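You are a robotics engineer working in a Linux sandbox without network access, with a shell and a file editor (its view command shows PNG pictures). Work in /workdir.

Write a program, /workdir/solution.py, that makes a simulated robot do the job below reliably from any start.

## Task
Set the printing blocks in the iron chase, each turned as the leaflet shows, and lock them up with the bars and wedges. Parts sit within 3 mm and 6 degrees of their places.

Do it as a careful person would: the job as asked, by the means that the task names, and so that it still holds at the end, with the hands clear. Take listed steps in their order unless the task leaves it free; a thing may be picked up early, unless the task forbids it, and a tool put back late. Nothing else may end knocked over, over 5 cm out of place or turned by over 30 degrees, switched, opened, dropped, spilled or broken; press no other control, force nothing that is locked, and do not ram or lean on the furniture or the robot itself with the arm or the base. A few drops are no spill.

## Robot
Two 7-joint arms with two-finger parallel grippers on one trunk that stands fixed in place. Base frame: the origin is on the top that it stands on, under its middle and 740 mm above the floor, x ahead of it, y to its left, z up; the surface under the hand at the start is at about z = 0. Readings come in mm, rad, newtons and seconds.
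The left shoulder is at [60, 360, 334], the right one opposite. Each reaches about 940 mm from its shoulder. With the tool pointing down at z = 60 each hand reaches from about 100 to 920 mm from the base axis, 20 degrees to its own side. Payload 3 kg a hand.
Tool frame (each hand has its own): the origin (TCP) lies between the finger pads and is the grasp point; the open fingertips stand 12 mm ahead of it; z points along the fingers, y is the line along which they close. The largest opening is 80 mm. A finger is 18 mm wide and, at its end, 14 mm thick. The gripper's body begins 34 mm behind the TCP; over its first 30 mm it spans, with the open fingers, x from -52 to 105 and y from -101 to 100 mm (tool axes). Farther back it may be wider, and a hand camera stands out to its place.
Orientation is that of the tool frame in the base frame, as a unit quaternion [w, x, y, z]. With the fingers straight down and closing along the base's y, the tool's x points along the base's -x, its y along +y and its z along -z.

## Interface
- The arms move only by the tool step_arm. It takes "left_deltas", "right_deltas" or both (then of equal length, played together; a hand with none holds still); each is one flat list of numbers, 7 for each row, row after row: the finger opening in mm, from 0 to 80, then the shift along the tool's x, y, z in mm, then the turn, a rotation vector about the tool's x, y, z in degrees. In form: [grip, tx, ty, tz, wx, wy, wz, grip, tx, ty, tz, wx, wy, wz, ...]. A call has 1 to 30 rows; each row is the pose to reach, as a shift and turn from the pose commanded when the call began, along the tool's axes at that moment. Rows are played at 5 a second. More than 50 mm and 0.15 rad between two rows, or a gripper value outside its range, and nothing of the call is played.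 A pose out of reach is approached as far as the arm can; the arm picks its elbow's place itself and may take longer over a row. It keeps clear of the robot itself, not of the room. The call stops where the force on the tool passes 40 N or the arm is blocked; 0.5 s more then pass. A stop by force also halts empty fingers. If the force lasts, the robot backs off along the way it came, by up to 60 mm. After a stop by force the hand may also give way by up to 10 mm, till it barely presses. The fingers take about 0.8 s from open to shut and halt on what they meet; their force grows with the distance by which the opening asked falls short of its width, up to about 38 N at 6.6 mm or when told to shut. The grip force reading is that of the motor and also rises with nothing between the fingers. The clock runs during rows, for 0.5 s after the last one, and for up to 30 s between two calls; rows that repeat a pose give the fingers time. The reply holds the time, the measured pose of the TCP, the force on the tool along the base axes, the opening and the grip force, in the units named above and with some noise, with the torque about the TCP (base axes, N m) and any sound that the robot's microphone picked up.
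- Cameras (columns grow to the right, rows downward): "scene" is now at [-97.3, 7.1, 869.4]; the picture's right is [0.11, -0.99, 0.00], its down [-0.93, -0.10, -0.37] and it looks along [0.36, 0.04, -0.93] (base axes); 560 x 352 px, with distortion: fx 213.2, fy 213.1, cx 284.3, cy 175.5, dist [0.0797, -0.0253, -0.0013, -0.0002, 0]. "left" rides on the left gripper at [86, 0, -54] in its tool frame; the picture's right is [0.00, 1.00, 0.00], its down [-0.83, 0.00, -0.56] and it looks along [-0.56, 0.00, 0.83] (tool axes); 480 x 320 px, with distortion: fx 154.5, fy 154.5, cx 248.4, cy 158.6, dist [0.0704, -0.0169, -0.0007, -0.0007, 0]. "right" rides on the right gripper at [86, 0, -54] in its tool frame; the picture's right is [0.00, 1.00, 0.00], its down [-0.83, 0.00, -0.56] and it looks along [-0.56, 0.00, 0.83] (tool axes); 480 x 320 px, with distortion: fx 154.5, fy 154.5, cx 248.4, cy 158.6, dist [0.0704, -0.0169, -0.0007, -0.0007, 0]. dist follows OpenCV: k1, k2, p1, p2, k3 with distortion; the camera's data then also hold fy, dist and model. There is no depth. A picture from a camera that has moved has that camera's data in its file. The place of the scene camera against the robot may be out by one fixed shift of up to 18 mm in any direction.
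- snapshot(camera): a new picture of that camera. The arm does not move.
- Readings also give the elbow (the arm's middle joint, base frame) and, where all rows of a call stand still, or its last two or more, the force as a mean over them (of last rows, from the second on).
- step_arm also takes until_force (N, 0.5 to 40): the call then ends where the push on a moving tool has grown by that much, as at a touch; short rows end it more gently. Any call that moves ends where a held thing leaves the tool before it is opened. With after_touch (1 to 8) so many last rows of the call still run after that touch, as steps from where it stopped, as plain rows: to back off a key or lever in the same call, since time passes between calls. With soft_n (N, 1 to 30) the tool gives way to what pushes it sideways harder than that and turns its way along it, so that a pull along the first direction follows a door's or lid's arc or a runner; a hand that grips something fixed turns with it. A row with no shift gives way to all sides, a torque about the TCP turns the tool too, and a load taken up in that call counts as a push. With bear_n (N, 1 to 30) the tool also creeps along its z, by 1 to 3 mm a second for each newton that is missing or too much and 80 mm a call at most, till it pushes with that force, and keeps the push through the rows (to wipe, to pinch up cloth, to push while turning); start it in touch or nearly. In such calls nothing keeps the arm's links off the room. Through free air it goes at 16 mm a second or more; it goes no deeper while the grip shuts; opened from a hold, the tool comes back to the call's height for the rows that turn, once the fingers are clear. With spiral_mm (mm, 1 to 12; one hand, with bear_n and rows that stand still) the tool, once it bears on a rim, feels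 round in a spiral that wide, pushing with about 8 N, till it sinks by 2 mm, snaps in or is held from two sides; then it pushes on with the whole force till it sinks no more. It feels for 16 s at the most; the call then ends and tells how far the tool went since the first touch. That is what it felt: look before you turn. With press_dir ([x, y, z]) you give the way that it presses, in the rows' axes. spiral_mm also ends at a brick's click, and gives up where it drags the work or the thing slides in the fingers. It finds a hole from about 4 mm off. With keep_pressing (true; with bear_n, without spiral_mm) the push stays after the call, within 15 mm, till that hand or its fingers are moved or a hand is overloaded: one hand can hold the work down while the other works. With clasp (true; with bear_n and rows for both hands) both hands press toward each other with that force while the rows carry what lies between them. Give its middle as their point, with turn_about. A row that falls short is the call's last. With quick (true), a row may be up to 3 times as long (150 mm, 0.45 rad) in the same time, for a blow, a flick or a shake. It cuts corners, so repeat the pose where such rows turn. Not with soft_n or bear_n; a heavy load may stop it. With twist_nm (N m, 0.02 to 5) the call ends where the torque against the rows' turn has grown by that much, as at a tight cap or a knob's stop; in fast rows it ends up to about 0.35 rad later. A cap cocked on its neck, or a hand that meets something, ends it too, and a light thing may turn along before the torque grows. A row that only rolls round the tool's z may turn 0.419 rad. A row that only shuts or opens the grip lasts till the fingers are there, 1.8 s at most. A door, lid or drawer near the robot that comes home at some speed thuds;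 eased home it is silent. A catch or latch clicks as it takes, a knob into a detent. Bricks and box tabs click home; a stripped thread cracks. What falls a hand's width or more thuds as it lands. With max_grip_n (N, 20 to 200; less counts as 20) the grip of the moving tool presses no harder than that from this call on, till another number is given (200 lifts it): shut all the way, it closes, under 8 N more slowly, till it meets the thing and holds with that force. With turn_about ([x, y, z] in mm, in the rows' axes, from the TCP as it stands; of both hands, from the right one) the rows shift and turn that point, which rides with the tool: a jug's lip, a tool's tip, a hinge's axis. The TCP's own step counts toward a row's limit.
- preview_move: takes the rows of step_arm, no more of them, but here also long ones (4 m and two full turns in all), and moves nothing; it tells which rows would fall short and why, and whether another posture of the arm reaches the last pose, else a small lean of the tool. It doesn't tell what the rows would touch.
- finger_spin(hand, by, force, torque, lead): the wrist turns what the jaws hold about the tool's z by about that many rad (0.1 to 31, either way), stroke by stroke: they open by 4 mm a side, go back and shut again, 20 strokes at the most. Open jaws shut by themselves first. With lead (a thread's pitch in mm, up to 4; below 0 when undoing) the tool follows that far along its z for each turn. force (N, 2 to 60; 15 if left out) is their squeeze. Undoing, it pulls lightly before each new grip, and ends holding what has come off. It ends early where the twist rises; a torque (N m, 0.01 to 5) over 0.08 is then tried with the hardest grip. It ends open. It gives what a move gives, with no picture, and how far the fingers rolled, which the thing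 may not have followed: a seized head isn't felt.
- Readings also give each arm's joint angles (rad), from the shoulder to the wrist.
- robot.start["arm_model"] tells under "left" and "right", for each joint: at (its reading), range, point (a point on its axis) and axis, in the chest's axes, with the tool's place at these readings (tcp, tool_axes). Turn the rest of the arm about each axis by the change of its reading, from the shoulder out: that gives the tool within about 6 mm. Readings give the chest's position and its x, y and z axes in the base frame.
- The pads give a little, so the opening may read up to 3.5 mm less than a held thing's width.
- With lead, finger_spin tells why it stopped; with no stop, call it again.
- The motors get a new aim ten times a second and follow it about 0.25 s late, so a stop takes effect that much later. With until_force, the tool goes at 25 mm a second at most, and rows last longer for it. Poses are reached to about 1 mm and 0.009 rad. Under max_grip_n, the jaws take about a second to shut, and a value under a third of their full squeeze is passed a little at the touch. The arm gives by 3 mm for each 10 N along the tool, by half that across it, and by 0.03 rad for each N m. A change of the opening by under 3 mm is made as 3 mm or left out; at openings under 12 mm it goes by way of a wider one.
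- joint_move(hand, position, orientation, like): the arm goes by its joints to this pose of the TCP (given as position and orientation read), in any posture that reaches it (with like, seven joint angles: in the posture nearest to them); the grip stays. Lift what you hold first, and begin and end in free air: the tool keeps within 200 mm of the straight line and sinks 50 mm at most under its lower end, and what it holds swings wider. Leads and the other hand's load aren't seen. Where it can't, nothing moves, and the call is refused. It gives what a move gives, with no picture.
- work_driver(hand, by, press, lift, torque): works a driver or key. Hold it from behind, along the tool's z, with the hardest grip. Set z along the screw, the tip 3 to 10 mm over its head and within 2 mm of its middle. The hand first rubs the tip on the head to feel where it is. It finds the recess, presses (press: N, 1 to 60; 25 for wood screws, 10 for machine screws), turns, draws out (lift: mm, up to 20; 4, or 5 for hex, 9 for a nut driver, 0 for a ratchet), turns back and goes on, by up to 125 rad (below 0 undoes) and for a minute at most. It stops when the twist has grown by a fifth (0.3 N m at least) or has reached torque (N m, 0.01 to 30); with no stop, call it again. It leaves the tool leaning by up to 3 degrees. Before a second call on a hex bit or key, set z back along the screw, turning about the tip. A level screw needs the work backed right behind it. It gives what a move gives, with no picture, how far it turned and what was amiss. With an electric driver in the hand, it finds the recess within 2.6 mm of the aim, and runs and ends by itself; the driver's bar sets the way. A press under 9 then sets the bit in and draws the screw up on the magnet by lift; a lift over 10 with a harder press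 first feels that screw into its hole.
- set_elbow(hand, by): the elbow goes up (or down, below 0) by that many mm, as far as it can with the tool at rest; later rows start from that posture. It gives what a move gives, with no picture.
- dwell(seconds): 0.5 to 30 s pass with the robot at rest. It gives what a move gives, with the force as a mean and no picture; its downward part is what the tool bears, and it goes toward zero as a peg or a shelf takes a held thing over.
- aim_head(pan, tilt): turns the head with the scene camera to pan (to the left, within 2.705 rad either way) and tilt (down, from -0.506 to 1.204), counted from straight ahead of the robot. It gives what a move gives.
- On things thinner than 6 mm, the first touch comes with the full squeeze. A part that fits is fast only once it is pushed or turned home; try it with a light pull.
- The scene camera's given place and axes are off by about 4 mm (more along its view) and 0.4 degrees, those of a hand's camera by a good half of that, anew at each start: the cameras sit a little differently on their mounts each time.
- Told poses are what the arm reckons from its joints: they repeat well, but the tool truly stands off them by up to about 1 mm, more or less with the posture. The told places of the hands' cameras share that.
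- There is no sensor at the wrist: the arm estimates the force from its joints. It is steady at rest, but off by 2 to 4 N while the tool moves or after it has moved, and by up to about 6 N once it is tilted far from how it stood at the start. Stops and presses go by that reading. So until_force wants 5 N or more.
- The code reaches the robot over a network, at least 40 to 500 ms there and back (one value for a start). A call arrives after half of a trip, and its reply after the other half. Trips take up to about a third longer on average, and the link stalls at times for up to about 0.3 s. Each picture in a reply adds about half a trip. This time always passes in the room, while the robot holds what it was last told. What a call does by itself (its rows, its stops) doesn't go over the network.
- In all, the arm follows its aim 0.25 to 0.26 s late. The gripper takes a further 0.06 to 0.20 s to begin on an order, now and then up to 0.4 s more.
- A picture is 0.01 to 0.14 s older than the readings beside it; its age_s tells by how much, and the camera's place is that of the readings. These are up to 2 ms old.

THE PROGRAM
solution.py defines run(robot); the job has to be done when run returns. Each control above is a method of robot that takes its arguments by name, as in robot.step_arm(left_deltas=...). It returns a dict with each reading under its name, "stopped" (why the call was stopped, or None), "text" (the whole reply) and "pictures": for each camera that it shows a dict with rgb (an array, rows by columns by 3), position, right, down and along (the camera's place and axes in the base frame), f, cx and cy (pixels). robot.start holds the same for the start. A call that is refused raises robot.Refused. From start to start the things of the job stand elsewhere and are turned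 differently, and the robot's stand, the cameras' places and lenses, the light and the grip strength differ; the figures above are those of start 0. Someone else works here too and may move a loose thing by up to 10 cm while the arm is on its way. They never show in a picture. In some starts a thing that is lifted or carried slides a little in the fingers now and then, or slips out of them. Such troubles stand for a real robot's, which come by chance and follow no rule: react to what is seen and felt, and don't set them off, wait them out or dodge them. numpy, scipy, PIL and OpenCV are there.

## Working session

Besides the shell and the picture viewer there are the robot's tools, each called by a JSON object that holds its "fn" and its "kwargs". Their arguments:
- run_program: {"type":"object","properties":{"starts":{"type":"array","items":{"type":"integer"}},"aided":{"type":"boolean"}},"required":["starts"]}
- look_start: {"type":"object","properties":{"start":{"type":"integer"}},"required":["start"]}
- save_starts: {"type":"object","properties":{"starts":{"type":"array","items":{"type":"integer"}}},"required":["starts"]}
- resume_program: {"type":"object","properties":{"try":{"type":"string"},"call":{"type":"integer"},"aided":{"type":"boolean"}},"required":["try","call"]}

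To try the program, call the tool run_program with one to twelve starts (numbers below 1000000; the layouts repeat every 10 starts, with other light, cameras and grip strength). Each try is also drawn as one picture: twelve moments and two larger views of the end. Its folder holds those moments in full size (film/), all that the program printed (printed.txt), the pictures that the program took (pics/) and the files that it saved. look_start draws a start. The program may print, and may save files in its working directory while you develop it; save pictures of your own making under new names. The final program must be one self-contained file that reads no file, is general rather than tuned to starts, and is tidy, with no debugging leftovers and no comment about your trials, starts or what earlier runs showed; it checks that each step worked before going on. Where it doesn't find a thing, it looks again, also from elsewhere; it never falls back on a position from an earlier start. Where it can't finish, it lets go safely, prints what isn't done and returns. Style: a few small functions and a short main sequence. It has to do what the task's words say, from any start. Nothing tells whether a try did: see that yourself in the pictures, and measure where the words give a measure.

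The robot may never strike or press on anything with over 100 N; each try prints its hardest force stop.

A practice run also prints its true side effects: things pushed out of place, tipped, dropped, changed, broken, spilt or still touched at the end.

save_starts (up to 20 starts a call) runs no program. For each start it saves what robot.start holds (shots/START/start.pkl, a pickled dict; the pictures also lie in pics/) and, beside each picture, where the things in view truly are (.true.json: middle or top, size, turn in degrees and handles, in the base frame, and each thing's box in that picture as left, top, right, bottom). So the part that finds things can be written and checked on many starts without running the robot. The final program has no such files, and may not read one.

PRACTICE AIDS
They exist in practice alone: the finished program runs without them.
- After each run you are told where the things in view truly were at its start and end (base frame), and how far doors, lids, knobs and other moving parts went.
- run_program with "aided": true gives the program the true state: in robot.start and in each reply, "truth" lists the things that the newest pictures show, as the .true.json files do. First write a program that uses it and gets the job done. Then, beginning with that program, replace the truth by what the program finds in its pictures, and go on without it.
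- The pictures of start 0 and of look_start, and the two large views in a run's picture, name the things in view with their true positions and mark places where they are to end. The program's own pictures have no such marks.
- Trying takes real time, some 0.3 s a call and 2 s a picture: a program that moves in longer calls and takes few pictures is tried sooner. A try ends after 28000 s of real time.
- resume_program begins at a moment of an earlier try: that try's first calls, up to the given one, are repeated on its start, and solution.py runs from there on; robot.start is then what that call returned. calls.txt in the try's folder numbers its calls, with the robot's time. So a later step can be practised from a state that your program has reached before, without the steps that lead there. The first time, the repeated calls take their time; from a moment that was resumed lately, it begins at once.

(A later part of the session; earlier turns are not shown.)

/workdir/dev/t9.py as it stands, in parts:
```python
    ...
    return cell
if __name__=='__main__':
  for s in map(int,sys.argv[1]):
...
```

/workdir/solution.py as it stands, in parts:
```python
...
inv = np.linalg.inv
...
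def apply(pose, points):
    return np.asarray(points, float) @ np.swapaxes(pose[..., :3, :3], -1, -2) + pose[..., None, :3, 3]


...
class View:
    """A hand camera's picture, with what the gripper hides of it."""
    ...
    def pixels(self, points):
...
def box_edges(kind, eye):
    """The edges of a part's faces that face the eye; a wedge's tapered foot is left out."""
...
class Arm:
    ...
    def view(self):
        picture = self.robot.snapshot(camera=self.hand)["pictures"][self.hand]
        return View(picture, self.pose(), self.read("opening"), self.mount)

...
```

```bash
cd /workdir; cat dev/p5_plans.py dev/p6_job.py dev/log.py dev/show.sh dev/build.sh
```

```text
# ---------------------------------------------------------------- plans

TIP, TILTS = 12, (0, 15, -15, 30, 45, -30, 53)
DEPTHS = {"wedge": 10, "short bar": 7, "long bar": 7, **dict.fromkeys(BLOCKS, 13)}
BAR_HOLDS = {"short bar": (0, -45, 45), "long bar": (-28, 28, -80, 80)}

# An arm takes a part with the tool at grip (in the part's frame) to the goal pose, in these postures above both.
Carry = namedtuple("Carry", "arm part grip goal start end")
# An arm draws a part to the goal pose with its shut fingertips, from this posture above it.
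Drag = namedtuple("Drag", "arm part grip goal start")


def grips(kind, tilts, holds=None):
    """Poses of the tool, in a part's frame, that hold it by its upper part."""
    shifts, turns = (BAR_HOLDS[kind][:holds], (0, 180)) if "bar" in kind else ([0], (0, 90, 180, 270))
    for tilt, shift, turn in product(tilts, shifts, turns):
        height = SIZES[kind][2] / 2 - DEPTHS[kind] + 5 * abs(np.sin(np.radians(tilt)))
        yield frame(0, 0, height, turn) @ frame(shift, pitch=tilt) @ DOWN @ frame(z=-TIP)


def touch(kind, x=0, y=0, turn=0, tilt=0):
    """The pose of the tool, in a part's frame, with the shut fingertips (or their low edge) on its top."""
    return frame(x, y, SIZES[kind][2] / 2, turn, tilt) @ DOWN @ frame(7 * np.sign(tilt), 0, -TIP)


def open_for(part):
    return SIZES[part.kind][1] + 12


def reach(cell, arm, part, pose, grip, **options):
    """The posture above a part, were it at this pose, from which the open fingers get round it; or None."""
    tool = pose @ grip
    return cell.posture(arm, [raised(tool, HOVER), tool], finger_balls(open_for(part)), cell.boxes(part), **options)


def homeward(kind):
    """Along which of the chase's axes a part is pushed against its neighbours."""
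    return np.array({"wedge": (0, 0), "long bar": (1, 0)}.get(kind, (1, 1)))


def landings(cell, arm, place, grip):
    """Poses for a part beside its place that leave room for the fingers, each with the posture above it."""
    for pose in place.poses_alike():
        closing = np.round(np.abs((pose @ grip)[:2, 1]))
        if place.kind == "wedge" and closing @ np.abs(place.pose[:2, 0]) > .5:
            continue
        short_of = homeward(place.kind) * np.where(closing, 18.5, 6)
        over_rim = max(RIM + 1.3 + TIP - (pose @ grip)[2, 3], 0)
        goal = arm.chase @ frame(*-short_of, over_rim) @ pose
        tools = [raised(goal @ grip, HOVER), raised(arm.chase @ pose @ grip, TIP), goal @ grip]
        end = cell.posture(arm, tools, NO_BALLS, cell.boxes())
        if end is not None:
            yield goal, end


def carries_to(cell, place, part, pose):
    """The ways to take a part, were it at this pose, straight to its place."""
    for arm, grip in product(cell.arms, grips(part.kind, [0], 1)):
        start = reach(cell, arm, part, pose, grip)
        if start is not None:
            yield from (Carry(arm, part, grip, goal, start, end) for goal, end in landings(cell, arm, place, grip))


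def effort(cell, carry):
    """How awkward a carry is: strained postures, much turning, little room for the fingers."""
    fingers = finger_balls(open_for(carry.part))
    centres = apply(carry.part.pose @ carry.grip, fingers[:, :3])
    tight = max(15 - min(box.distance(centres).min() - 4 for box in cell.boxes(carry.part)), 0)
    awkward = cell.awkwardness(carry.arm, carry.start) + cell.awkwardness(carry.arm, carry.end)
    return awkward + .1 * np.abs(carry.end - carry.start).sum() + .15 * tight


def is_free(cell, part, pose, margin):
    outline = apply(pose, grid(np.linspace(-1, 1, 11), [-1, 0, 1], [0]) * part.half)
    inside = Box(cell.chase, (*2 * OUTER, 60))
    return all(box.distance(outline).min() > margin for box in cell.boxes(part) + [inside])


def pick_ups(cell, part, pose):
    """The arms, grips and postures above it with which a part at this pose can be picked up."""
    for grip, arm in product(grips(part.kind, TILTS), cell.arms):
        start = reach(cell, arm, part, pose, grip)
        if start is not None:
            yield arm, grip, start


def handovers(cell, place, part):
    """Free spots on the table from which a part can be taken to its place, nearest ones first."""
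    spots = grid(np.arange(130, 480, 35), cell.chase[1, 3] + np.arange(-420, 421, 35))
    for x, y in sorted(spots, key=lambda spot: np.linalg.norm(spot - part.pose[:2, 3])):
        for pose in frame(x, y, part.half[2], np.array([0, 90])):
            around = [frame(dx, dy) @ pose for dx, dy in ((-25, -25), (-25, 25), (15, 0))]
            if is_free(cell, part, pose, 25) and all(any(carries_to(cell, place, part, near)) for near in around):
                yield pose


def ferries(cell, place, part):
    """The ways to take a part to a spot from which it can be taken to its place."""
    options = list(pick_ups(cell, part, part.pose))
    options.sort(key=lambda way: cell.awkwardness(way[0], way[2]) + 3 * way[1][2, 2])
    turns = (0, 180) if "bar" in part.kind else (0, 90, 180, 270)
    for some in filter(None, (options[:2], options[2:])):
        for spot in handovers(cell, place, part):
            for (arm, grip, start), turn in product(some, turns):
                goal = spot @ frame(yaw=turn)
                end = reach(cell, arm, part, goal, grip, margin=5)
                if end is not None and cell.awkwardness(arm, end) < 3:
                    yield Carry(arm, part, grip, goal, start, end)


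def drags(cell, part):
    """The ways to draw a part that can't be gripped to where it can."""
    outline = apply(part.pose, grid([-1, 0, 1], [-1, 1], [0]) * part.half)
    margin = min(min(box.distance(outline).min() for box in cell.boxes(part)) - 1, 5)
    touches = [touch(part.kind, x, 0, turn, tilt) for x in np.array([0, .5, -.5]) * (part.half[0] - part.half[1])
               for tilt in TILTS for turn in range(0, 360, 30)]
    for mm, angle in product((40, 70, 110), np.radians(np.arange(0, 360, 30))):
        way = np.linspace(part.pose, frame(mm * np.cos(angle), mm * np.sin(angle)) @ part.pose, 7)
        if not all(is_free(cell, part, pose, margin) for pose in way[1:]) or not is_free(cell, part, way[-1], 15):
            continue
        if any(cell.awkwardness(arm, start) < 2.5 for arm, _, start in pick_ups(cell, part, way[-1])):
            for grip, arm in product(touches, cell.arms):
                tools = [raised(part.pose @ grip, HOVER), *way[::3] @ grip]
                start = cell.posture(arm, tools, finger_balls(0), cell.boxes(part))
                if start is not None:
                    yield Drag(arm, part, grip, way[-1], start)


def steps(cell, place):
    """The ways to get a loose part to this place or at least nearer to it, best ones first."""
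    strays = [part for part in cell.loose if cell.in_chase(part.pose, 25)]
    parts = strays or [part for part in cell.loose if part.kind == place.kind]
    direct = [way for part in parts if part.kind == place.kind for way in carries_to(cell, place, part, part.pose)]
    yield from sorted(direct, key=lambda carry: effort(cell, carry))
    for part in parts:
        yield from ferries(cell, next(own for own in [place] + places() if own.kind == part.kind), part)
    for part in parts:
        yield from drags(cell, part)


# ---------------------------------------------------------------- handling

def look_at(cell, arm, part, mm=8):
    """Brings the poses of a part under the hand and of its loose neighbours up to date."""
    view = arm.view()
    if part.kind not in BLOCKS: debug_view(arm, 'look', part, None, view)
    nearby = [other for other in cell.loose if other is not part and other.distance(arm.pose()[:3, 3]) < 130]
    for one in [part] + nearby:
        seen = measure(view, one.kind, one.pose, cell.boxes(one), (mm, mm, 0, 4 if "bar" in one.kind else 12, 0, 0))
        log("  look", one.kind, np.r_[difference(one.pose, seen.pose)][[0, 1, 5]], "rating %.2f" % seen.rating, on=one is part)
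        if seen.rating > 1:
            one.pose = seen.pose
        elif one is part:
            raise Lost(part, "is not where it was")


def lower(cell, arm, pose, short=2):
    """Goes straight down to a pose; if something is in the way, goes up again and remembers it."""
    above = raised(pose, arm.pose()[2, 3] - pose[2, 3])
    arm.move(above)
    arm.move(pose, until_force=10)
    log("  lower", np.r_[difference(pose, arm.pose())], str(arm.readings["stopped"])[:16])
    if not close(arm.pose(), pose, 2 + short, 3):
        arm.move(above)
        cell.failed.append((arm, raised(pose, HOVER)))
        raise Trouble("something is in the way")


def pick_up(cell, arm, part, grip, start):
    arm.set_grip(open_for(part))
    cell.travel(arm, start)
    look_at(cell, arm, part)
    if reach(cell, arm, part, part.pose, grip, margin=0, guess=arm.read("joint angles")) is None:
        cell.failed.append((arm, arm.pose()))
        raise Trouble(f"there is no room to grip the {part.kind} this way")
    lower(cell, arm, part.pose @ grip)
    arm.set_grip(0)
    log("  grip", arm.read("opening"), arm.read("grasp_force"))
    if not arm.holds(part):
        let_go(arm, part)
        raise Lost(part, "did not come between the fingers")
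    arm.held = part
    arm.move(raised(arm.pose(), HOVER))


def let_go(arm, part):
    arm.held = None
    arm.set_grip(max(SIZES[part.kind][1], arm.read("opening")) + 5)
    arm.move(raised(arm.pose(), HOVER))


def set_down(cell, arm, grip, goal, end):
    part = arm.held
    cell.travel(arm, end, load_balls(part, inv(grip)))
    if part.kind not in BLOCKS: debug_view(arm, 'held', part, grip)
    lower(cell, arm, goal @ grip, 7)
    let_go(arm, part)
    part.pose = goal.copy()


def put_back(cell, arm, grip, start):
    """Sets the held part down where it came from, or else gently where it is."""
    part = arm.held
    try:
        set_down(cell, arm, grip, part.pose, start)
    finally:
        if arm.held:
            arm.move(raised(arm.pose(), TIP - arm.pose()[2, 3]), until_force=8)
            part.pose = arm.pose() @ inv(grip)
            let_go(arm, part)


def carry(cell, arm, part, grip, goal, start, end):
    """Takes a part to the goal; if that fails, puts it back."""
    pick_up(cell, arm, part, grip, start)
    try:
        set_down(cell, arm, grip, goal, end)
    finally:
        if arm.held:
            put_back(cell, arm, grip, start)


def bear_on(arm, tool, mm):
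    """Sets the shut fingertips on a part and aims so many mm deeper; returns how high its top stands over this pose."""
    arm.move(raised(tool, arm.pose()[2, 3] - tool[2, 3]))
    arm.move(raised(tool, 3), until_force=10)
    arm.move(raised(arm.pose(), -3 - mm), speed=10, until_force=26)
    log("  bear", np.r_[difference(tool, arm.pose())], str(arm.readings["stopped"])[:16], arm.read("contact_force"))
    return arm.pose()[2, 3] - tool[2, 3]


def draw(arm, part, grip, poses):
    """Bears on a part and takes it along through these poses."""
    proud = bear_on(arm, part.pose @ grip, 2.7)
    arm.move(*[raised(pose @ grip, proud) for pose in poses], speed=25, until_force=20)
    log("  draw", np.r_[difference(poses[-1] @ grip, arm.pose())], str(arm.readings["stopped"])[:16], arm.read("contact_force"))
    moved = arm.pose() @ inv(grip)
    part.pose = frame(*moved[:2, 3], part.pose[2, 3], heading(moved))
    arm.move(raised(arm.pose(), HOVER + 3))
    return proud


def drag(cell, arm, part, grip, goal, start):
    arm.set_grip(0)
    cell.travel(arm, start)
    shift = goal @ inv(part.pose)
    look_at(cell, arm, part)
    draw(arm, part, grip, [shift @ part.pose])
    look_at(cell, arm, part, 20)


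def go_above(cell, part, place):
    """Takes the nearest hand that can slide a part to its place above it; returns the arm and its touch."""
    toward = cell.chase[:2, :2] @ homeward(part.kind)
    aside = -10 * np.sign(toward @ part.pose[:2, 1]) * ("bar" in part.kind)
    ways = product(cell.arms, [touch(part.kind, 0, aside, turn) for turn in range(0, 360, 180 if aside else 90)])
    for arm, grip in sorted(ways, key=lambda way: np.linalg.norm(np.r_[difference(way[0].pose(), part.pose @ way[1])])):
        tools = [raised(part.pose @ grip, HOVER), part.pose @ grip, goal_for(arm, part, place) @ grip]
        q = cell.posture(arm, tools, NO_BALLS, cell.boxes(part), margin=0)
        if q is not None:
            arm.set_grip(0)
            cell.travel(arm, q)
            return arm, grip
    raise Trouble(f"no hand gets above the {part.kind}")


def goal_for(arm, part, place):
    return Part(place.kind, arm.chase @ place.pose).nearest_alike(part.pose)


def slide_home(cell, part, place):
    """Slides a part that lies beside its place till it is seen to sit there."""
    part.pose[2, 3] = place.pose[2, 3]
    arm, grip = go_above(cell, part, place)
    goal, toward = goal_for(arm, part, place), arm.chase[:2, :2] @ homeward(part.kind)
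    look_at(cell, arm, part)
    for tolerance in (1.5, 2, 2.5, 3):
        log("  off", np.r_[difference(goal, part.pose)][[0, 1, 5]])
        shakes = [part.pose @ frame(x) for x in (4, -4, 0)] if part.kind == "long bar" else []
        proud = draw(arm, part, grip, shakes + [frame(*toward * mm) @ goal for mm in (-1, 2.2)])
        look_at(cell, arm, part)
        if proud < 2 and close(part.pose, goal, tolerance, 2.5):
            log("  home", np.r_[difference(goal, part.pose)][[0, 1, 5]])
            return
    raise Trouble(f"the {part.kind} does not go home")


def press_home(cell, part, place):
    """Presses a wedge down till it stands on the chase's floor."""
    arm, grip = go_above(cell, part, place)
    with suppress(Lost):
        look_at(cell, arm, part, 4)
    goal = goal_for(arm, part, place)
    for _ in range(3):
        proud = bear_on(arm, goal @ grip, 8)
        arm.move(raised(goal @ grip, HOVER + 8))
        if abs(proud) < 1.5:
            with suppress(Lost):
                look_at(cell, arm, part, 4)
            log("  home", np.r_[difference(goal, part.pose)][[0, 1, 5]])
            return
    raise Trouble("the wedge does not go down")


# ---------------------------------------------------------------- the job's sequence

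def fill(cell, place):
    """Gets a part of the right kind to sit at this place."""
    for _ in range(25):
        try:
            cell.search(cell.chase[1, 3])
            for part in cell.loose:
                if part.kind == place.kind and close(part.pose, goal_for(cell, part, place), 35, 15):
                    (press_home if part.kind == "wedge" else slide_home)(cell, part, place)
                    cell.loose.remove(part)
                    cell.laid.append(part)
                    return
            step = next(steps(cell, place), None)
            if step is None:
                cell.failed.clear()
                raise Trouble(f"no {place.kind} can be reached")
            log(type(step).__name__, step.arm.hand, step.part.kind, step.part.pose[:2, 3], "->", step.goal[:3, 3], "tilt %.0f" % np.degrees(np.arccos(-step.grip[2, 2])), "t", cell.readings["time"])
            (carry if isinstance(step, Carry) else drag)(cell, *step)
        except Trouble as trouble:
            print(f"Trying again: {trouble}.")
            if isinstance(trouble, Lost):
                cell.loose.remove(trouble.part)
    raise Trouble(f"a {place.kind} could not be set")


def run(robot):
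    cell = Cell(robot)
    try:
        survey(cell)
        for place in places():
            fill(cell, place)
    except Trouble as trouble:
        print(f"Not done: {trouble}.")
    for arm in cell.arms:
        with suppress(Trouble):
            cell.swing(arm, arm.chain.parked(cell.chase[:3, 3]))


import pickle
np.set_printoptions(precision=1, suppress=True, linewidth=170)
def log(*a, on=True):
    if on: print(*a)
COUNT = [0]
def debug_view(arm, name, part, grip, view=None):
    view = view or arm.view(); COUNT[0] += 1
    pickle.dump(dict(picture=view.lens, tool=view.tool, opening=arm.read("opening"), mount=arm.mount, chase=arm.chase, kind=part.kind, pose=part.pose.copy(), grip=grip, hand=arm.hand),
                open(f"view_{COUNT[0]:02d}_{name}_{part.kind.replace(' ', '_')}.pkl", "wb"))
# brief log of a run: troubles and the non-block part
for d in "$@"; do echo "== $d"; grep -n -B${B:-3} "Trying\|Not done" /workdir/runs/$d/printed.txt | cut -c1-125 | tr -s ' ' | head -${N:-40}; done
cd /workdir/dev; cat p1_geometry.py p2_vision.py p3_arm.py p4_cell.py p5_plans.py p6_job.py "$@" > ../solution.py; python -m py_compile ../solution.py && wc -l ../solution.py
```

```bash
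cd /workdir; ls runs/014_start0 | head -40; cut -c1-140 runs/014_start0/printed.txt | tr -s ' ' | head -190
```

```text
calls.txt
film
film.png
pics
printed.txt
solution.py
view_01_look_short_bar.pkl
view_02_held_short_bar.pkl
view_03_look_short_bar.pkl
view_04_look_short_bar.pkl
view_05_look_short_bar.pkl
view_06_look_short_bar.pkl
view_07_look_short_bar.pkl
view_08_look_short_bar.pkl
view_09_look_long_bar.pkl
view_10_held_long_bar.pkl
view_11_look_long_bar.pkl
view_12_held_long_bar.pkl
view_13_look_long_bar.pkl
view_14_look_long_bar.pkl
view_15_look_long_bar.pkl
view_16_look_long_bar.pkl
view_17_look_long_bar.pkl
view_18_look_long_bar.pkl
view_19_look_long_bar.pkl
view_20_look_long_bar.pkl
view_21_look_long_bar.pkl
view_22_look_long_bar.pkl
view_23_look_long_bar.pkl
view_24_look_long_bar.pkl
view_25_look_long_bar.pkl
view_26_look_long_bar.pkl
view_27_look_long_bar.pkl
view_28_look_long_bar.pkl
view_29_look_long_bar.pkl
view_30_look_long_bar.pkl
view_31_look_long_bar.pkl
view_32_look_long_bar.pkl
view_33_look_long_bar.pkl
view_34_look_long_bar.pkl
Carry left leaf [406.6 393.1] -> [365.7 209.1 20. ] tilt 0 t 71.2
 look leaf [ 0.2 0.2 -0.1] rating 1.33
 lower [-0.2 0.2 0. 0. -0.1 0.1] None
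 grip 44.2 38.1
 lower [ 0.4 -1.1 -0. 0. 0. 0.4] stopped in row 4
 look leaf [ 0.7 0.3 -0.3] rating 1.31
 off [ -5.3 -18.2 -0.3]
 bear [ 0.1 -0. -0.4 0. 0. 0. ] None [-2.6 0.7 9.9]
 draw [-0.1 1.1 -0.5 -0.1 -0. -0.1] None [-3.5 -2.3 8.7]
 look leaf [-2.2 -1.8 -0.4] rating 1.33
 home [-0.1 -0.7 -0.3]
Carry right petal [ 498.6 -309. ] -> [366.3 163.5 20. ] tilt 0 t 132.1
 look petal [0. 0.3 0.7] rating 1.42
 lower [-0.2 0.1 0.2 0.3 -0.1 -0. ] None
 grip 44.2 37.8
 lower [-0.1 0.2 -0.4 0.3 -0.1 -0.1] None
 look petal [0.1 1.6 0.2] rating 1.40
 off [ 6.1 20.1 0.2]
 bear [-0.5 0.3 -0.4 0. -0.1 0.1] None [-3. -2.5 8.6]
 draw [ 0.5 -0. -0.5 0.1 0.1 -0.4] None [-4.3 -2.6 7.2]
 look petal [ 1.8 3. -0.5] rating 1.41
 home [ 0.1 0.8 -0.1]
Carry left petal [ 252.1 -264.4] -> [365.7 119.1 20. ] tilt 0 t 170.2
 look petal [16.2 4.6 9.7] rating 0.00
Trying again: a petal is not where it was.
Carry left petal [ 335.7 -239.7] -> [365.7 119.1 20. ] tilt 0 t 208.1
 look petal [-0.1 0.5 -0.3] rating 1.41
 lower [-0.1 0. 0.3 -0.1 -0.2 0.1] None
 grip 44.2 37.9
 lower [-0. 1.1 -2.2 -0.3 -0. 0.4] stopped in row 4
 look petal [-1.3 -0.3 -0.2] rating 1.39
 off [-19.8 5.7 -0.2]
 bear [ 0. -0.1 -0.3 0. 0. 0.3] None [-1.3 0.8 9.1]
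 draw [-0.2 0.7 -0.3 -0.1 -0. -0.1] None [-4.9 -4. 10.1]
 look petal [-2.1 1.9 -0.3] rating 1.40
 home [-0.6 -0.1 -0.2]
Carry left leaf [120.6 -74.6] -> [ 165. -106.1 14. ] tilt 15 t 247.1
 look leaf [-0. 1. 0.6] rating 1.28
 lower [ 0.1 -0.6 -0.3 0.2 -0.3 0. ] None
 grip 44.2 38.2
 lower [ 0.9 0.1 -0.9 -0.3 -0.1 0.4] None
Carry left leaf [ 165. -106.1] -> [353.2 86.6 20. ] tilt 0 t 267.9
 look leaf [-0.4 0.2 -0.1] rating 1.32
 lower [-0.2 -0.3 -0.2 0.1 0.1 -0. ] None
 grip 44.2 38.1
 lower [ 1.2 0.1 -0.3 -0. 0.2 0.2] None
 look leaf [-0.3 1.6 -0.2] rating 1.31
 off [-18.8 -4.4 -0.2]
 bear [ 0.4 0.2 -0.2 -0.1 -0.1 0. ] None [-1.5 1.2 7.6]
 draw [-1.4 -0.3 -0.3 0. -0.2 0.4] None [-4.7 -2. 9.6]
 look leaf [-2.5 -2. 0.2] rating 1.33
 home [-0.7 -1.2 -0.2]
Carry left ring [ 202.5 -173.8] -> [340. -36.1 14. ] tilt 0 t 304.8
 look ring [0.4 0.3 0.4] rating 1.40
 lower [-0. 0.3 0.4 0.2 -0.2 -0.4] None
 grip 44.2 37.9
 lower [-0. -0.1 -0.2 -0.3 0. -0.2] None
Carry right ring [340. -36.1] -> [308.7 220.9 20. ] tilt 0 t 331.7
 look ring [-0.6 -0.4 0. ] rating 1.42
 lower [-0. -0. -0.1 -0.2 -0. -0. ] None
 grip 44.2 38.1
 lower [-0.9 -0. -0.3 0. 0. 0.1] None
 look ring [ 1. -0.8 0.3] rating 1.43
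 off [-5. 17.7 0.3]
 bear [-0.4 -0.3 -0.4 -0. 0. -0.1] None [-1.7 -1.3 7.4]
 draw [ 0.6 0.9 -0.5 0. 0. 0. ] None [-4.7 -4. 9.1]
 look ring [-1.9 2.9 0. ] rating 1.43
 off [-0.3 1.6 0. ]
 bear [-0.1 -0.1 -0.3 0.1 0.2 0.1] None [-1.4 -1.4 7.4]
 draw [ 0.2 1.1 -0.4 -0. 0. -0.1] None [-3.3 -2.7 8.6]
 look ring [-2.3 2.4 0.5] rating 1.43
 home [-0.3 1.4 0.6]
Carry right petal [102.8 151.8] -> [308.7 175.9 20. ] tilt 0 t 375.4
 look petal [ 1. -0. -0.3] rating 1.41
 lower [ 0.2 -0.7 0.1 -0.1 -0.2 -0.2] None
 grip 44.2 38.3
 lower [ 0. 0. -0.2 0.3 0. -0.3] None
 look petal [ 1.1 1. -0.1] rating 1.41
 off [ 7.1 -17.5 -0.1]
 bear [-0.3 -0.2 -0.4 0.2 0. 0.3] None [-2.1 -2.8 7.3]
 draw [ 0.9 1.4 -0.5 -0.3 -0. -0.1] None [-7. -3.8 7.2]
 look petal [ 1.3 -1.1 -0.1] rating 1.42
 home [ 0.1 -0.5 -0. ]
Carry right petal [ 24.7 198.1] -> [321.3 118.4 20. ] tilt 0 t 411.2
 look petal [-0.2 -0.2 -0.6] rating 1.43
 lower [ 0.2 -0.3 0.6 0.4 -0.1 -0.1] None
 grip 44.2 37.7
Trying again: a petal slipped out of the fingers.
Carry right petal [ 27.7 196.5] -> [321.3 118.4 20. ] tilt 0 t 436.9
 look petal [0.3 1.1 0. ] rating 1.42
 lower [-0.5 -0.4 0.3 0. 0.2 0.1] None
 grip 44.2 38.2
 lower [ 0.8 -0.1 -0.4 -0.1 0.1 0.1] None
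 look petal [ 1.5 -1.1 -0. ] rating 1.42
 off [ -4.5 -19.6 -0. ]
 bear [-0.3 -0.8 -0.2 0.2 -0.1 0.1] None [-3.6 -1.6 7.7]
 draw [-0.5 -0.4 -0.3 -0. 0. -0.4] None [-4.6 -2. 5.6]
 look petal [-2.1 -3.2 -0.4] rating 1.41
 home [-0.3 -0.7 0. ]
Carry left ring [167.5 532.8] -> [305. 383.9 14. ] tilt 45 t 484.0
 look ring [ 0.6 0.1 -0.9] rating 1.39
 lower [-0. -0.3 -0.2 -0.2 0.1 0.2] None
 grip 44.7 38.0
 lower [ 0.1 -0.2 -0.3 -0.1 0. -0.3] None
Carry right ring [305. 383.9] -> [321.4 73.4 20. ] tilt 0 t 510.8
 look ring [-0.3 -0.9 -0.1] rating 1.42
 lower [-0.5 0.3 0.4 0.1 -0.2 -0.5] None
 grip 44.2 38.0
 lower [ 0.6 0.4 -8.2 0. -0.1 -0. ] stopped in row 4
 look ring [ 1.1 2.6 -0.4] rating 1.40
 off [19.6 -3.4 -0.4]
 bear [ 0.4 -0.2 -0.5 0. 0. 0.1] None [-2.7 -2.7 10.4]
 draw [-0.7 0.3 -0.4 -0. 0. -0. ] None [-3.8 -3.6 8.7]
 look ring [ 2.1 -1.8 0.6] rating 1.41
 home [ 0.2 -0.3 0.6]
Carry right wave [ 453.1 -144. ] -> [276.2 208.4 20. ] tilt 0 t 548.0
 look wave [ 0.2 -0.5 -0.8] rating 1.41
 lower [ 0.3 0.3 -0.2 -0.2 -0. 0. ] None
 grip 44.2 37.7
 lower [ 0.3 1.1 -7.7 -0.3 -0. 0.1] stopped in row 4
 look wave [ 1.8 -0. -0.2] rating 1.41
 off [ -4.2 -18.5 -0.2]
 bear [ 0.2 -0.1 -0.4 -0.2 0. -0.1] None [-1.4 -1.3 8.1]
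 draw [ 0.2 0.1 -0.4 -0. 0. -0. ] None [-4.2 -2.1 7.6]
 look wave [-2.7 -2.8 -0.3] rating 1.42
 home [-0.7 -0.5 -0.3]
Carry right wave [232.9 -59. ] -> [276.3 163.4 20. ] tilt 0 t 581.6
 look wave [-0.1 -0.4 0.1] rating 1.39
 lower [-0.4 -0.4 0.2 0. -0.2 0.2] None
 grip 44.2 37.6
 lower [-0.6 -0.5 -0.4 -0. 0.2 0.1] None
 look wave [ 2.4 -1.5 -0. ] rating 1.41
 off [ -3.6 -20. -0. ]
 bear [ 0.2 0.7 -0.3 -0.1 0.1 0. ] None [-0.5 -1.1 8.4]
 draw [ 0.5 0.1 -0.3 -0. 0.1 0.1] None [-3.9 -3.4 8.7]
 look wave [-2.2 -4.3 -0. ] rating 1.41
 off [-0.6 -2. -0.1]
 bear [-0.5 1.1 -0.4 -0.2 -0.1 -0.1] None [-2.3 -3. 7.9]
 draw [ 1. -0.3 -0.5 -0.1 -0. -0. ] None [-3.8 -3.8 7.2]
 look wave [-1.7 -2.8 -0.1] rating 1.41
 home [-0.5 -0.8 -0.1]
Carry left wave [335.4 561.1] -> [275.7 119.1 20. ] tilt 0 t 625.8
 look wave [ 0.2 0.3 -0.4] rating 1.40
 lower [ 0.3 -0. 0.1 -0.3 -0. 0. ] None
 grip 44.2 37.8
 lower [-0.8 -0.7 -0.1 0.2 0. -0.2] None
 look wave [ 0.9 -0.7 0.2] rating 1.40
 off [ -5.1 -19.2 0.2]
 bear [-0.2 0. -0.4 0.1 0. 0.1] None [-2. 3. 8.2]
 draw [ 0.4 -1.1 -0.2 0.2 0. -0.1] None [-3.9 -3. 7.8]
 look wave [-2.5 -1.9 -0.4] rating 1.40
 home [-0.7 -0.9 -0.3]
Carry right wave [219. 367.9] -> [270. 348.9 14. ] tilt 30 t 664.3
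 look wave [ 0.2 -0. 0.2] rating 1.25
 lower [-0.1 -0.1 -0.2 -0.2 -0. 0. ] None
 grip 44.2 38.3
 lower [ 0.1 -0.7 -0.9 -0. -0. -0. ] None
Carry right wave [270. 348.9] -> [263.9 85.8 20. ] tilt 0 t 690.3
 look wave [-0.7 -0.1 -0.4] rating 1.39
 lower [ 0.3 0.2 -0.1 0.2 0.3 -0.2] None
 grip 44.2 37.8
 lower [ 0.1 0.6 -0.3 -0.2 -0. 0. ] None
 look wave [-0.6 -0.6 -0.1] rating 1.39
 off [-19.1 -6.6 -0.1]
 bear [ 0.1 -0.2 -0.3 -0.2 0. -0.1] None [-2.9 -4.4 10.1]
 draw [ 0.2 0.4 -0.2 -0.3 -0. 0. ] None [-7.3 -5. 7.3]
 look wave [-2.6 -2.8 -0. ] rating 1.41
 home [-0.9 -0.8 -0. ]
Carry left short bar [ 303.2 -157.3] -> [320.8 44.6 19.3] tilt 0 t 722.2
 look short bar [-0.2 0.7 -0. ] rating 2.28
 lower [ 0.5 -0.5 0.7 0.1 0.3 0. ] None
 grip 13.0 37.7
 lower [0.3 0.3 0.1 0.1 0.1 0. ] None
 look short bar [-0.7 -0.2 0.3] rating 0.00
Trying again: a short bar is not where it was.
 look short bar [-1.3 -2.4 -0.7] rating 2.37
 off [ 4.5 18.9 -0.1]
 bear [-0.1 -0.2 -0. -0.1 0. 0.2] None [-2.5 1.6 8.3]
 draw [ 0.9 -1.5 -0.3 0.1 0. -0.2] None [-2.1 -1.8 7.6]
 look short bar [ 2.7 -1.4 0.1] rating 0.00
Trying again: a short bar is not where it was.
 look short bar [ 2. 2.2 -0.7] rating 2.20
 off [ -2.3 -11.6 0.1]
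 bear [-0.3 0.1 -0.4 0.3 -0.1 -0.2] None [-3.1 0.7 9.1]
 draw [ 0.1 -0.6 -0.1 -0.1 -0.1 0.3] None [-3.4 0.3 10. ]
 look short bar [ 0. -2.4 0.2] rating 2.14
 off [ 2.2 -0.8 -0.1]
 bear [-0.2 0.3 -0.4 0.2 -0.1 0.2] None [-2.6 -0.1 9.2]
 draw [-0. -2.3 -0.4 0.3 -0.1 -0.2] None [-1. -3.5 8.1]
 look short bar [-0.4 -0.3 -0.6] rating 2.25
```

```bash
cd /workdir; cut -c1-140 runs/014_start0/printed.txt | tr -s ' ' | sed -n 191,300p; grep -n -i "stop" runs/014_start0/calls.txt | cut -c1-200 | head -30; head -5 runs/014_start0/calls.txt | cut -c1-200
```

```text
 home [ 1.9 -0.6 -0.4]
Carry left long bar [355.3 469.8] -> [375. 348.9 7. ] tilt 0 t 790.3
 look long bar [-1.1 -0.4 -0. ] rating 2.57
 lower [ 0.8 -0.1 0.4 0.1 -0. -0. ] None
 grip 13.0 37.8
 lower [ 0.4 -0.2 -0.4 -0. -0.1 -0.1] None
Carry right long bar [375. 348.9] -> [234.3 138.8 19.3] tilt 0 t 814.7
 look long bar [-0.4 1.2 0.4] rating 2.32
 lower [-0.5 0.2 -0.8 -0.5 -0. 0.1] None
 grip 13.0 37.9
 lower [-0.9 0. -1.2 -0.2 0.3 -0.2] None
 look long bar [-29.3 0.4 0.8] rating 0.00
Trying again: a long bar is not where it was.
 look long bar [36.7 -2.1 0.1] rating 2.36
 off [37. 18.2 0.7]
 bear [ 0.6 0.1 -0.6 -0. 0.2 0.1] None [-2.5 -0.2 6.1]
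 draw [ 0.9 0.3 -0.6 -0. 0.2 -0.3] None [-3.4 2.2 7.1]
 look long bar [0. 0. 0.] rating 0.00
Trying again: a long bar is not where it was.
 look long bar [-46.6 -2.3 -0.6] rating 2.62
 off [-47.7 11.3 -3.7]
 bear [-0.5 -0.7 -0.3 0.2 -0. -0.1] None [-3.8 -3.5 11.8]
 draw [38.6 11.7 -0.4 -0. 0.2 3.5] stopped in row 8 [-1. -0.8 0.5]
 look long bar [20.4 -0. 1.1] rating 2.44
 off [-18.9 8.2 -2.4]
 bear [-0.5 -0.3 -0.3 0. 0. 0.1] None [-1.6 -2. 6. ]
 draw [-0.4 1. -0.3 0.2 0. -0.1] None [-4. -3.7 8. ]
 look long bar [0. 0. 0.] rating 0.00
Trying again: a long bar is not where it was.
 look long bar [-39.1 -2.5 -0.1] rating 2.57
 off [-37.6 6.6 -1.5]
 bear [ 0. 0.1 -0.3 0.2 -0. 0.1] None [-3.1 -2.3 10.2]
 draw [17.9 5.8 -0.5 -0.4 0.1 0.4] stopped in row 1 [-1.8 -1.4 2.6]
 look long bar [16.9 2.1 -1. ] rating 0.00
Trying again: a long bar is not where it was.
 look long bar [-40.3 -2.1 -0.2] rating 2.57
 off [-41.4 6.9 -1.3]
 bear [-0.3 -0.1 -0.3 -0.2 0.1 -0.1] None [-2.2 0.7 8.1]
 draw [14.8 5.6 -0.5 0.1 0.1 0.6] stopped in row 1 [-0.6 -0.2 0.7]
 look long bar [14.2 3.1 -0.7] rating 0.00
Trying again: a long bar is not where it was.
 look long bar [-16.8 -2.4 -0.3] rating 2.53
 off [-16.4 6.7 -1.2]
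 bear [-0.2 -0.1 -0.3 0.1 0.2 0.2] None [-2.6 -2.3 8.3]
 draw [ 2.9 4.6 -0.5 0.2 0. -0.2] stopped in row 9 [-2.8 0.8 4.8]
 look long bar [ 3.7 3.1 -1.3] rating 2.54
 off [ 0.8 5.5 -1. ]
 bear [-0.4 0.1 -0.4 0.2 -0. 0.3] None [-1.4 -2.9 9.5]
 draw [-1. 0.7 -0.3 0. -0.2 -0.1] None [-5. 0.8 8.6]
 look long bar [ 0. -0. 0.] rating 0.00
Trying again: a long bar is not where it was.
 look long bar [53.1 -1.3 0.3] rating 2.35
 off [54.4 4. 0.7]
 bear [ 0.6 -0.3 -0.3 0. 0. 0. ] None [-1.3 -4. 8.6]
 draw [ 3. -5.8 -0.6 -0.2 0.3 -0.6] None [-15.1 8.2 7. ]
 look long bar [57.3 2.5 0.4] rating 2.19
 off [60.5 6.6 1. ]
 bear [ 0.2 0.8 -0.2 -0.2 0.1 -0.2] None [-2.8 -2.2 7.9]
 draw [ 3.2 -3. -0.4 -0. 0.3 -0.6] None [-7.3 8.8 5.9]
 look long bar [-0. 0. -0.] rating 0.00
Trying again: a long bar is not where it was.
 look long bar [39.6 -2.5 0.3] rating 2.39
 off [39.8 6.7 0.6]
 bear [ 0.9 0.4 -0.4 0.1 0.2 0.2] None [-1.3 -3.3 9. ]
 draw [ 3. -2.1 -0.5 -0.2 -0.2 -0.4] None [-5.8 8.6 5.7]
 look long bar [0. 0. 0.] rating 0.00
Trying again: a long bar is not where it was.
 look long bar [-2. -2.2 0. ] rating 2.34
 off [-2.6 7.5 -0.2]
 bear [-0.3 -0.5 -0.3 -0.1 -0.1 0.3] None [-2.3 -1.8 8.7]
 draw [-0.5 0.9 -0.4 -0.1 -0.1 0. ] None [-6.2 -1.5 9.3]
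 look long bar [-0. 0. 0.] rating 0.00
Trying again: a long bar is not where it was.
 look long bar [33.9 -2.2 -0.1] rating 2.32
 off [36.6 5.9 0.3]
 bear [-0.2 0.6 -0.4 -0.2 -0. 0.3] None [-0.9 -0.9 10.8]
 draw [ 1. -1.1 -0.3 -0.2 0.4 -0.1] None [-3. 3.4 7.1]
 look long bar [ 0. 0. -0.] rating 0.00
Trying again: a long bar is not where it was.
 look long bar [-23.4 -2.3 -0.1] rating 2.55
 off [-24. 6.4 -0.5]
 bear [-0.8 -0.1 -0.4 0.2 -0. -0. ] None [-3.3 -2. 9.5]
 draw [ 0.7 3.2 -0.4 0. 0. 0.4] stopped in row 1 [-3.9 -0.5 1.9]
 look long bar [12.6 -9.1 0.3] rating 0.00
Trying again: a long bar is not where it was.
 look long bar [-9.1 -3. 0.2] rating 2.52
 off [-6.1 5.3 -0.3]
 bear [-0.5 -0.2 -0.3 0.1 -0.1 -0.1] None [-3.9 -1.3 10.3]
 draw [ 1.7 5. -0.2 0.1 0.1 0.3] stopped in row 7 [-2.2 -0.6 1.6]
 look long bar [-0.5 1.9 0.1] rating 2.56
 off [-2.3 4.7 -0.2]
 bear [-0.9 -0.4 -0.4 0.1 -0.1 0.1] None [-2.3 -2.3 9.5]
 draw [-0.1 1.3 -0.5 -0. 0. -0.1] None [-6.3 -1.2 9.7]
 look long bar [0. 0. 0.] rating 0.00
Trying again: a long bar is not where it was.
 look long bar [-38. -2.4 0.8] rating 2.35
 off [-35.1 5.4 0.6]
 bear [ 0.6 -0.7 -0.4 0.5 0. -0.3] None [-1.7 -0.4 6.4]
 draw [27.4 6.9 -0.4 -0.1 0.1 -0.1] stopped in row 8 [-2.3 1.6 1.7]
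 look long bar [8.6 0.2 0.3] rating 2.24
 off [-18.8 4.9 0.4]
 bear [-0.4 -0.5 -0.4 0.2 -0.2 0.2] None [-3.4 -2.9 7.5]
 draw [-0.5 1.3 -0.4 0.2 -0.2 -0.2] None [-4.6 -3.4 8.9]
 look long bar [ 0. 0. -0.] rating 0.00
Trying again: a long bar is not where it was.
 look long bar [-4.5 -1. 0.1] rating 2.29
 off [-2.8 5.3 0.1]
 bear [-0.8 -0. -0.4 0.1 -0.1 0.3] None [-2.1 -3.6 8.3]
 draw [ 1.2 7.6 -0.5 0.2 0. 0.3] stopped in row 2 [-2. -1.4 1.6]
 look long bar [-0.4 0. 0.5] rating 2.46
1 1.0 s step_arm
2 2.4 s step_arm
3 3.8 s aim_head
4 6.3 s joint_move
5 8.7 s joint_move
```

View /workdir/runs/014_start0/film.png

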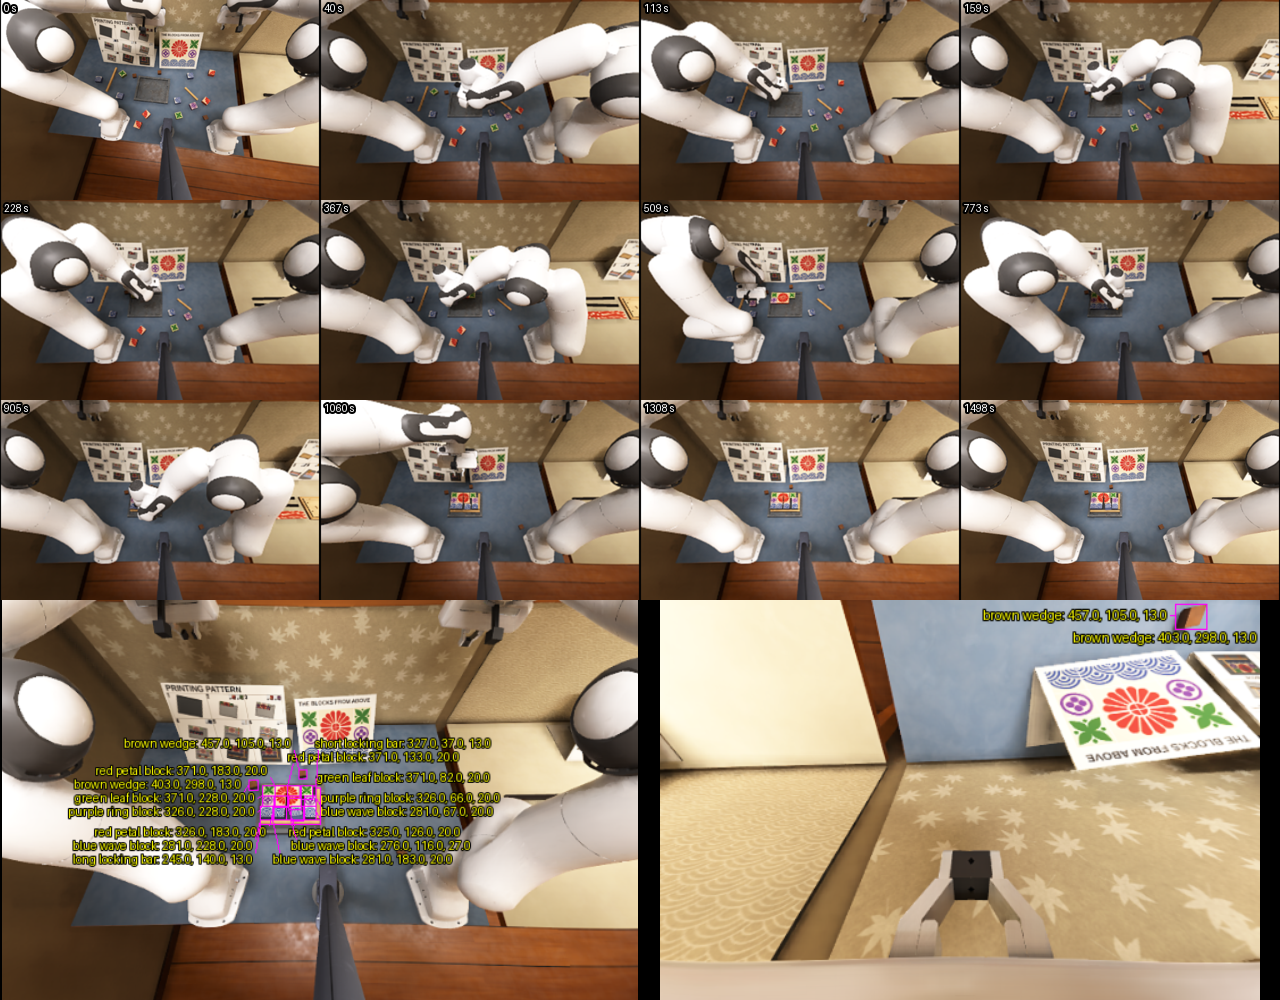

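```bash
cd /workdir; cat > dev/views.py <<'E'
import sys, pickle, glob, numpy as np, cv2
sys.path.insert(0,'/workdir')
from solution import *
def load(f):
    d=pickle.load(open(f,'rb')); d['view']=View(d['picture'],d['tool'],d['opening'],d['mount']); return d
def draw_box(img,view,kind,pose,s,col):
    eye=apply(inv(pose),[view.eye])[0]
    for a,b in box_edges(kind,eye):
        p=view.pixels(apply(pose,np.linspace(a,b,20)))
        cv2.polylines(img,[np.int32((p+.5)*s*16)],False,col,1,cv2.LINE_AA,4)
def tile(d,s=1.3,over=True):
    img=cv2.resize(d['picture']['rgb'][...,::-1].copy(),None,fx=s,fy=s,interpolation=cv2.INTER_CUBIC)
    if over:
        pose=d['pose'] if d['grip'] is None else d['tool']@inv(d['grip'])
        draw_box(img,d['view'],d['kind'],pose,s,(0,255,0))
    return img
if __name__=='__main__':
    run=sys.argv[1]; ims=[]
    for n in sys.argv[2:]:
        f=glob.glob(f'/workdir/runs/{run}/view_{int(n):02d}_*')[0]
        im=tile(load(f)); cv2.putText(im,f.split('/')[-1][5:-4],(5,15),0,.5,(0,255,255),1); ims.append(im)
    if len(ims)%2: ims.append(0*ims[0])
    cv2.imwrite('/workdir/v/views.png',np.vstack([np.hstack(ims[i:i+2]) for i in range(0,len(ims),2)]))
E
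python dev/views.py 014_start0 3 5 12 13 14 15
```

```text
(no output)
```

View /workdir/v/views.png

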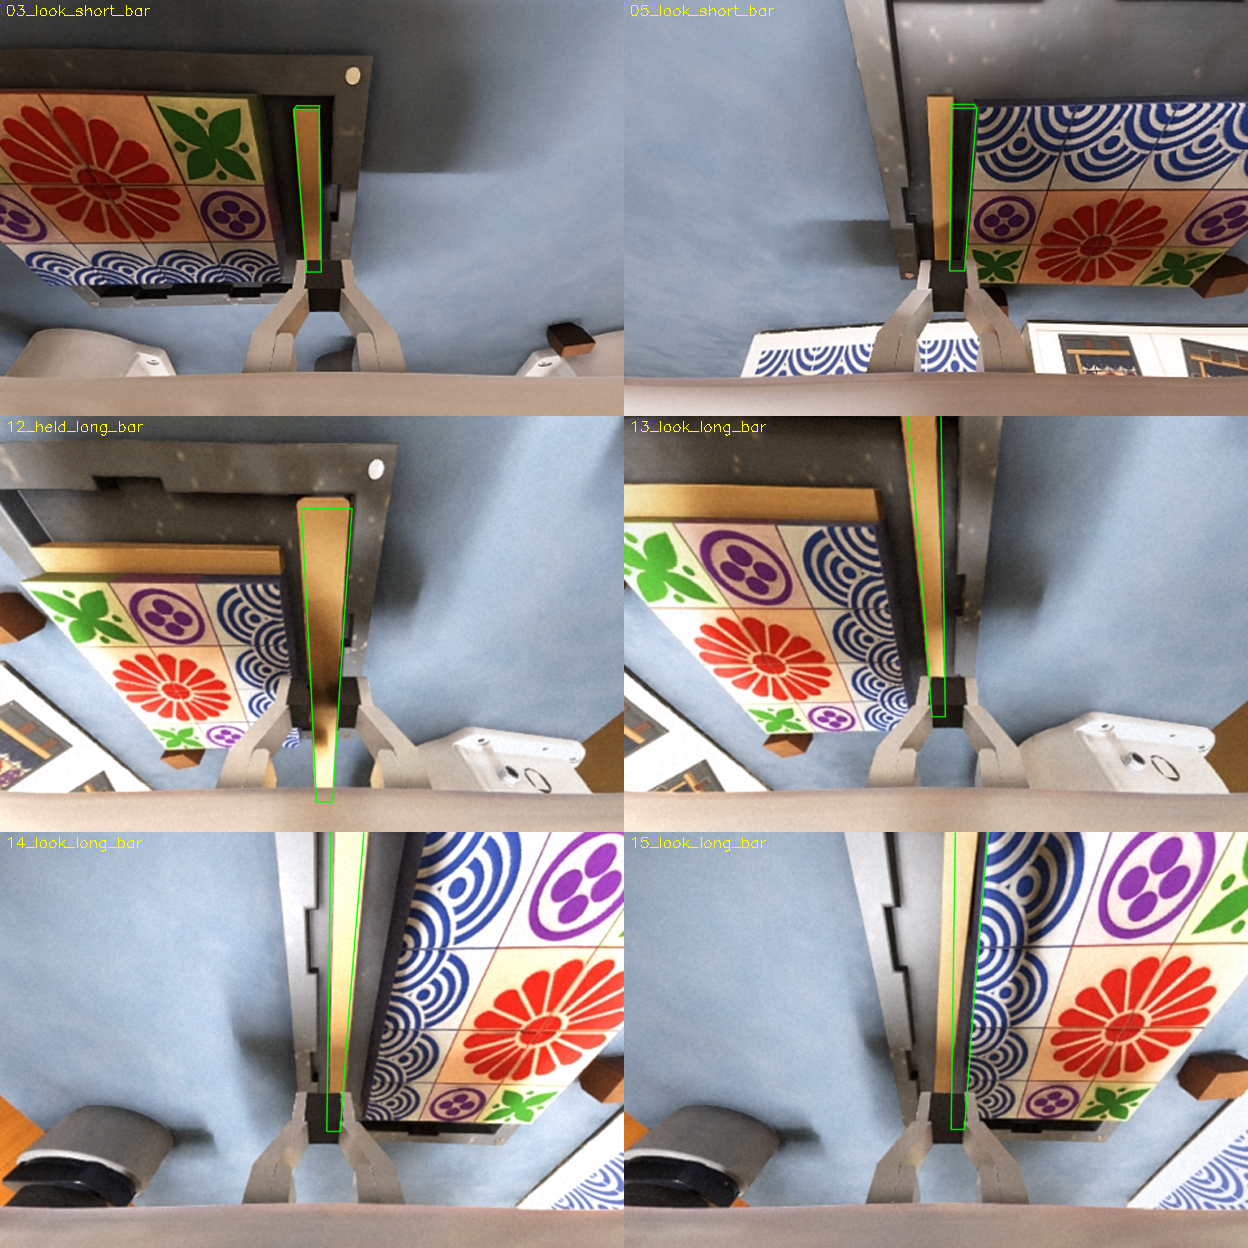

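```bash
cd /workdir; awk '$2>720 && $2<775' runs/014_start0/calls.txt | tr '\n' ';'; echo; awk '$2>812 && $2<850' runs/014_start0/calls.txt | tr '\n' ';'; echo; cat dev/probe.py | head -40; python - <<'E'
import pickle,numpy as np
np.set_printoptions(precision=2,suppress=True)
for n in ('03_look_short_bar','13_look_long_bar'):
    d=pickle.load(open(f'/workdir/runs/014_start0/view_{n}.pkl','rb')); print(d['hand'],d['chase'][:3,3],d['tool'],d['pose'][:3,3])
E
```

```text
380 720.6 s step_arm;381 722.2 s step_arm;382 722.4 s snapshot;383 724.3 s step_arm;384 726.4 s joint_move;385 730.0 s joint_move;386 730.3 s snapshot;387 731.4 s step_arm;388 734.2 s step_arm;389 735.6 s step_arm;390 737.1 s step_arm;391 739.6 s joint_move;392 739.9 s snapshot;393 741.0 s step_arm;394 743.9 s step_arm;395 745.2 s step_arm;396 746.8 s step_arm;397 748.2 s step_arm;398 749.2 s joint_move;399 749.5 s snapshot;400 754.2 s joint_move;401 754.5 s snapshot;402 757.8 s joint_move;403 758.0 s snapshot;404 759.2 s step_arm;405 761.8 s step_arm;406 763.2 s step_arm;407 765.0 s step_arm;408 766.6 s step_arm;409 766.9 s snapshot;410 769.8 s joint_move;411 770.1 s snapshot;412 773.4 s joint_move;413 773.6 s snapshot;414 774.8 s step_arm;
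437 813.1 s step_arm;438 814.7 s step_arm;439 816.3 s step_arm;440 819.5 s joint_move;441 823.2 s joint_move;442 823.6 s snapshot;443 825.5 s step_arm;444 828.5 s step_arm;445 829.9 s step_arm;446 831.5 s step_arm;447 834.6 s joint_move;448 834.8 s snapshot;449 835.9 s step_arm;450 838.7 s step_arm;451 840.4 s step_arm;452 842.0 s step_arm;453 843.4 s step_arm;454 844.5 s joint_move;455 844.8 s snapshot;456 848.3 s joint_move;

def run(robot):
    cell=Cell(robot); cell.chase=frame(306,-10); cell.leaflets=[Box(frame(620, 0, 135), (280, 1600, 270))]
    cell.fixed.append(Box(cell.chase @ frame(0, 760, 500), (2000, 100, 1000)))
    for arm in cell.arms: arm.move(raised(arm.pose(), max(400 - arm.pose()[2, 3], 1)), speed=200); arm.set_grip(57)
    cell.readings.update(cell.robot.aim_head(pan=0, tilt=1.1))
    jm=robot.joint_move; sa=robot.step_arm; out=[]
    def joint_move(**k):
        try: r=jm(**k)
        except robot.Refused as e: out.append('R'); raise
        if r['stopped'] or np.linalg.norm(np.array(r[k['hand']+'_position'])-k['position'])>6: out.append(f"short {r['stopped']}")
        elif np.abs(np.array(r[k['hand']+'_joint angles'])-k['like']).max()>.15: out.append('other'+str(np.round(100*(np.array(r[k['hand']+'_joint angles'])-k['like']))))
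        else: out.append('j')
        return r
    def step_arm(**k):
        r=sa(**k); out.append('s'+('' if not r['stopped'] else '('+r['stopped'][:60]+')')); return r
    robot.joint_move=joint_move; robot.step_arm=step_arm
    for hand,q,g,xy,tilt in PROBES:
        if xy[1]>550: continue
        arm=cell.arms[hand=='right']; q=np.array(q); out.clear()
        try:
            cell.travel(arm,q)
            rows=[np.r_[57,np.r_[difference(arm.pose(),raised(arm.pose(),-d))]] for d in (10,20,30,40,50)]
            t=robot.preview_move(**{hand+'_deltas':np.ravel(rows).tolist()})['text']; t='OK' if 'every row' in t else t[:150]
        except Trouble as e: t='NOWAY'
        tool=arm.chain.forward(q)[0]; c,r=arm.chain.balls(q[None],finger_balls(57)); o=cell.other(arm); oc,orr=o.chain.balls(o.chain.parked(tool[:3,3])[None],finger_balls(80))
        bb=lambda a,ra,b,rb:(np.linalg.norm(a[:,None]-b,axis=2)-ra[:,None]-rb).min()
        B=robot_boxes(); bx=lambda bs,k=slice(6,None):min((b.distance(c[0,k])-r[k]).min() for b in bs)
        print(hand[0],np.array(xy).astype(int),tilt,''.join(out)[:14],t[:60],'| post %d feet %d col %d oth %d self %d lim %.2f'%(bx(B[:5]),bx(B[5:7]+B[15:17]),bx(B[7:15]+B[17:]),bb(c[0,3:],r[3:],oc[0],orr),bb(c[0,12:],r[12:],c[0,:6],r[:6]),np.minimum(q-arm.chain.low,arm.chain.high-q).min()))
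left [306.46 139.61   0.  ] [[  1.    0.    0.  321. ]
 [  0.   -1.    0.   34.6]
 [  0.   -0.   -1.   81.6]
 [  0.    0.    0.    1. ]] [320.78  44.62  13.  ]
right [307.05 138.91   0.  ] [[  0.   -1.    0.  224.2]
 [ -1.   -0.   -0.  138.3]
 [  0.    0.   -1.   81.7]
 [  0.    0.    0.    1. ]] [234.3  138.79  13.  ]
```

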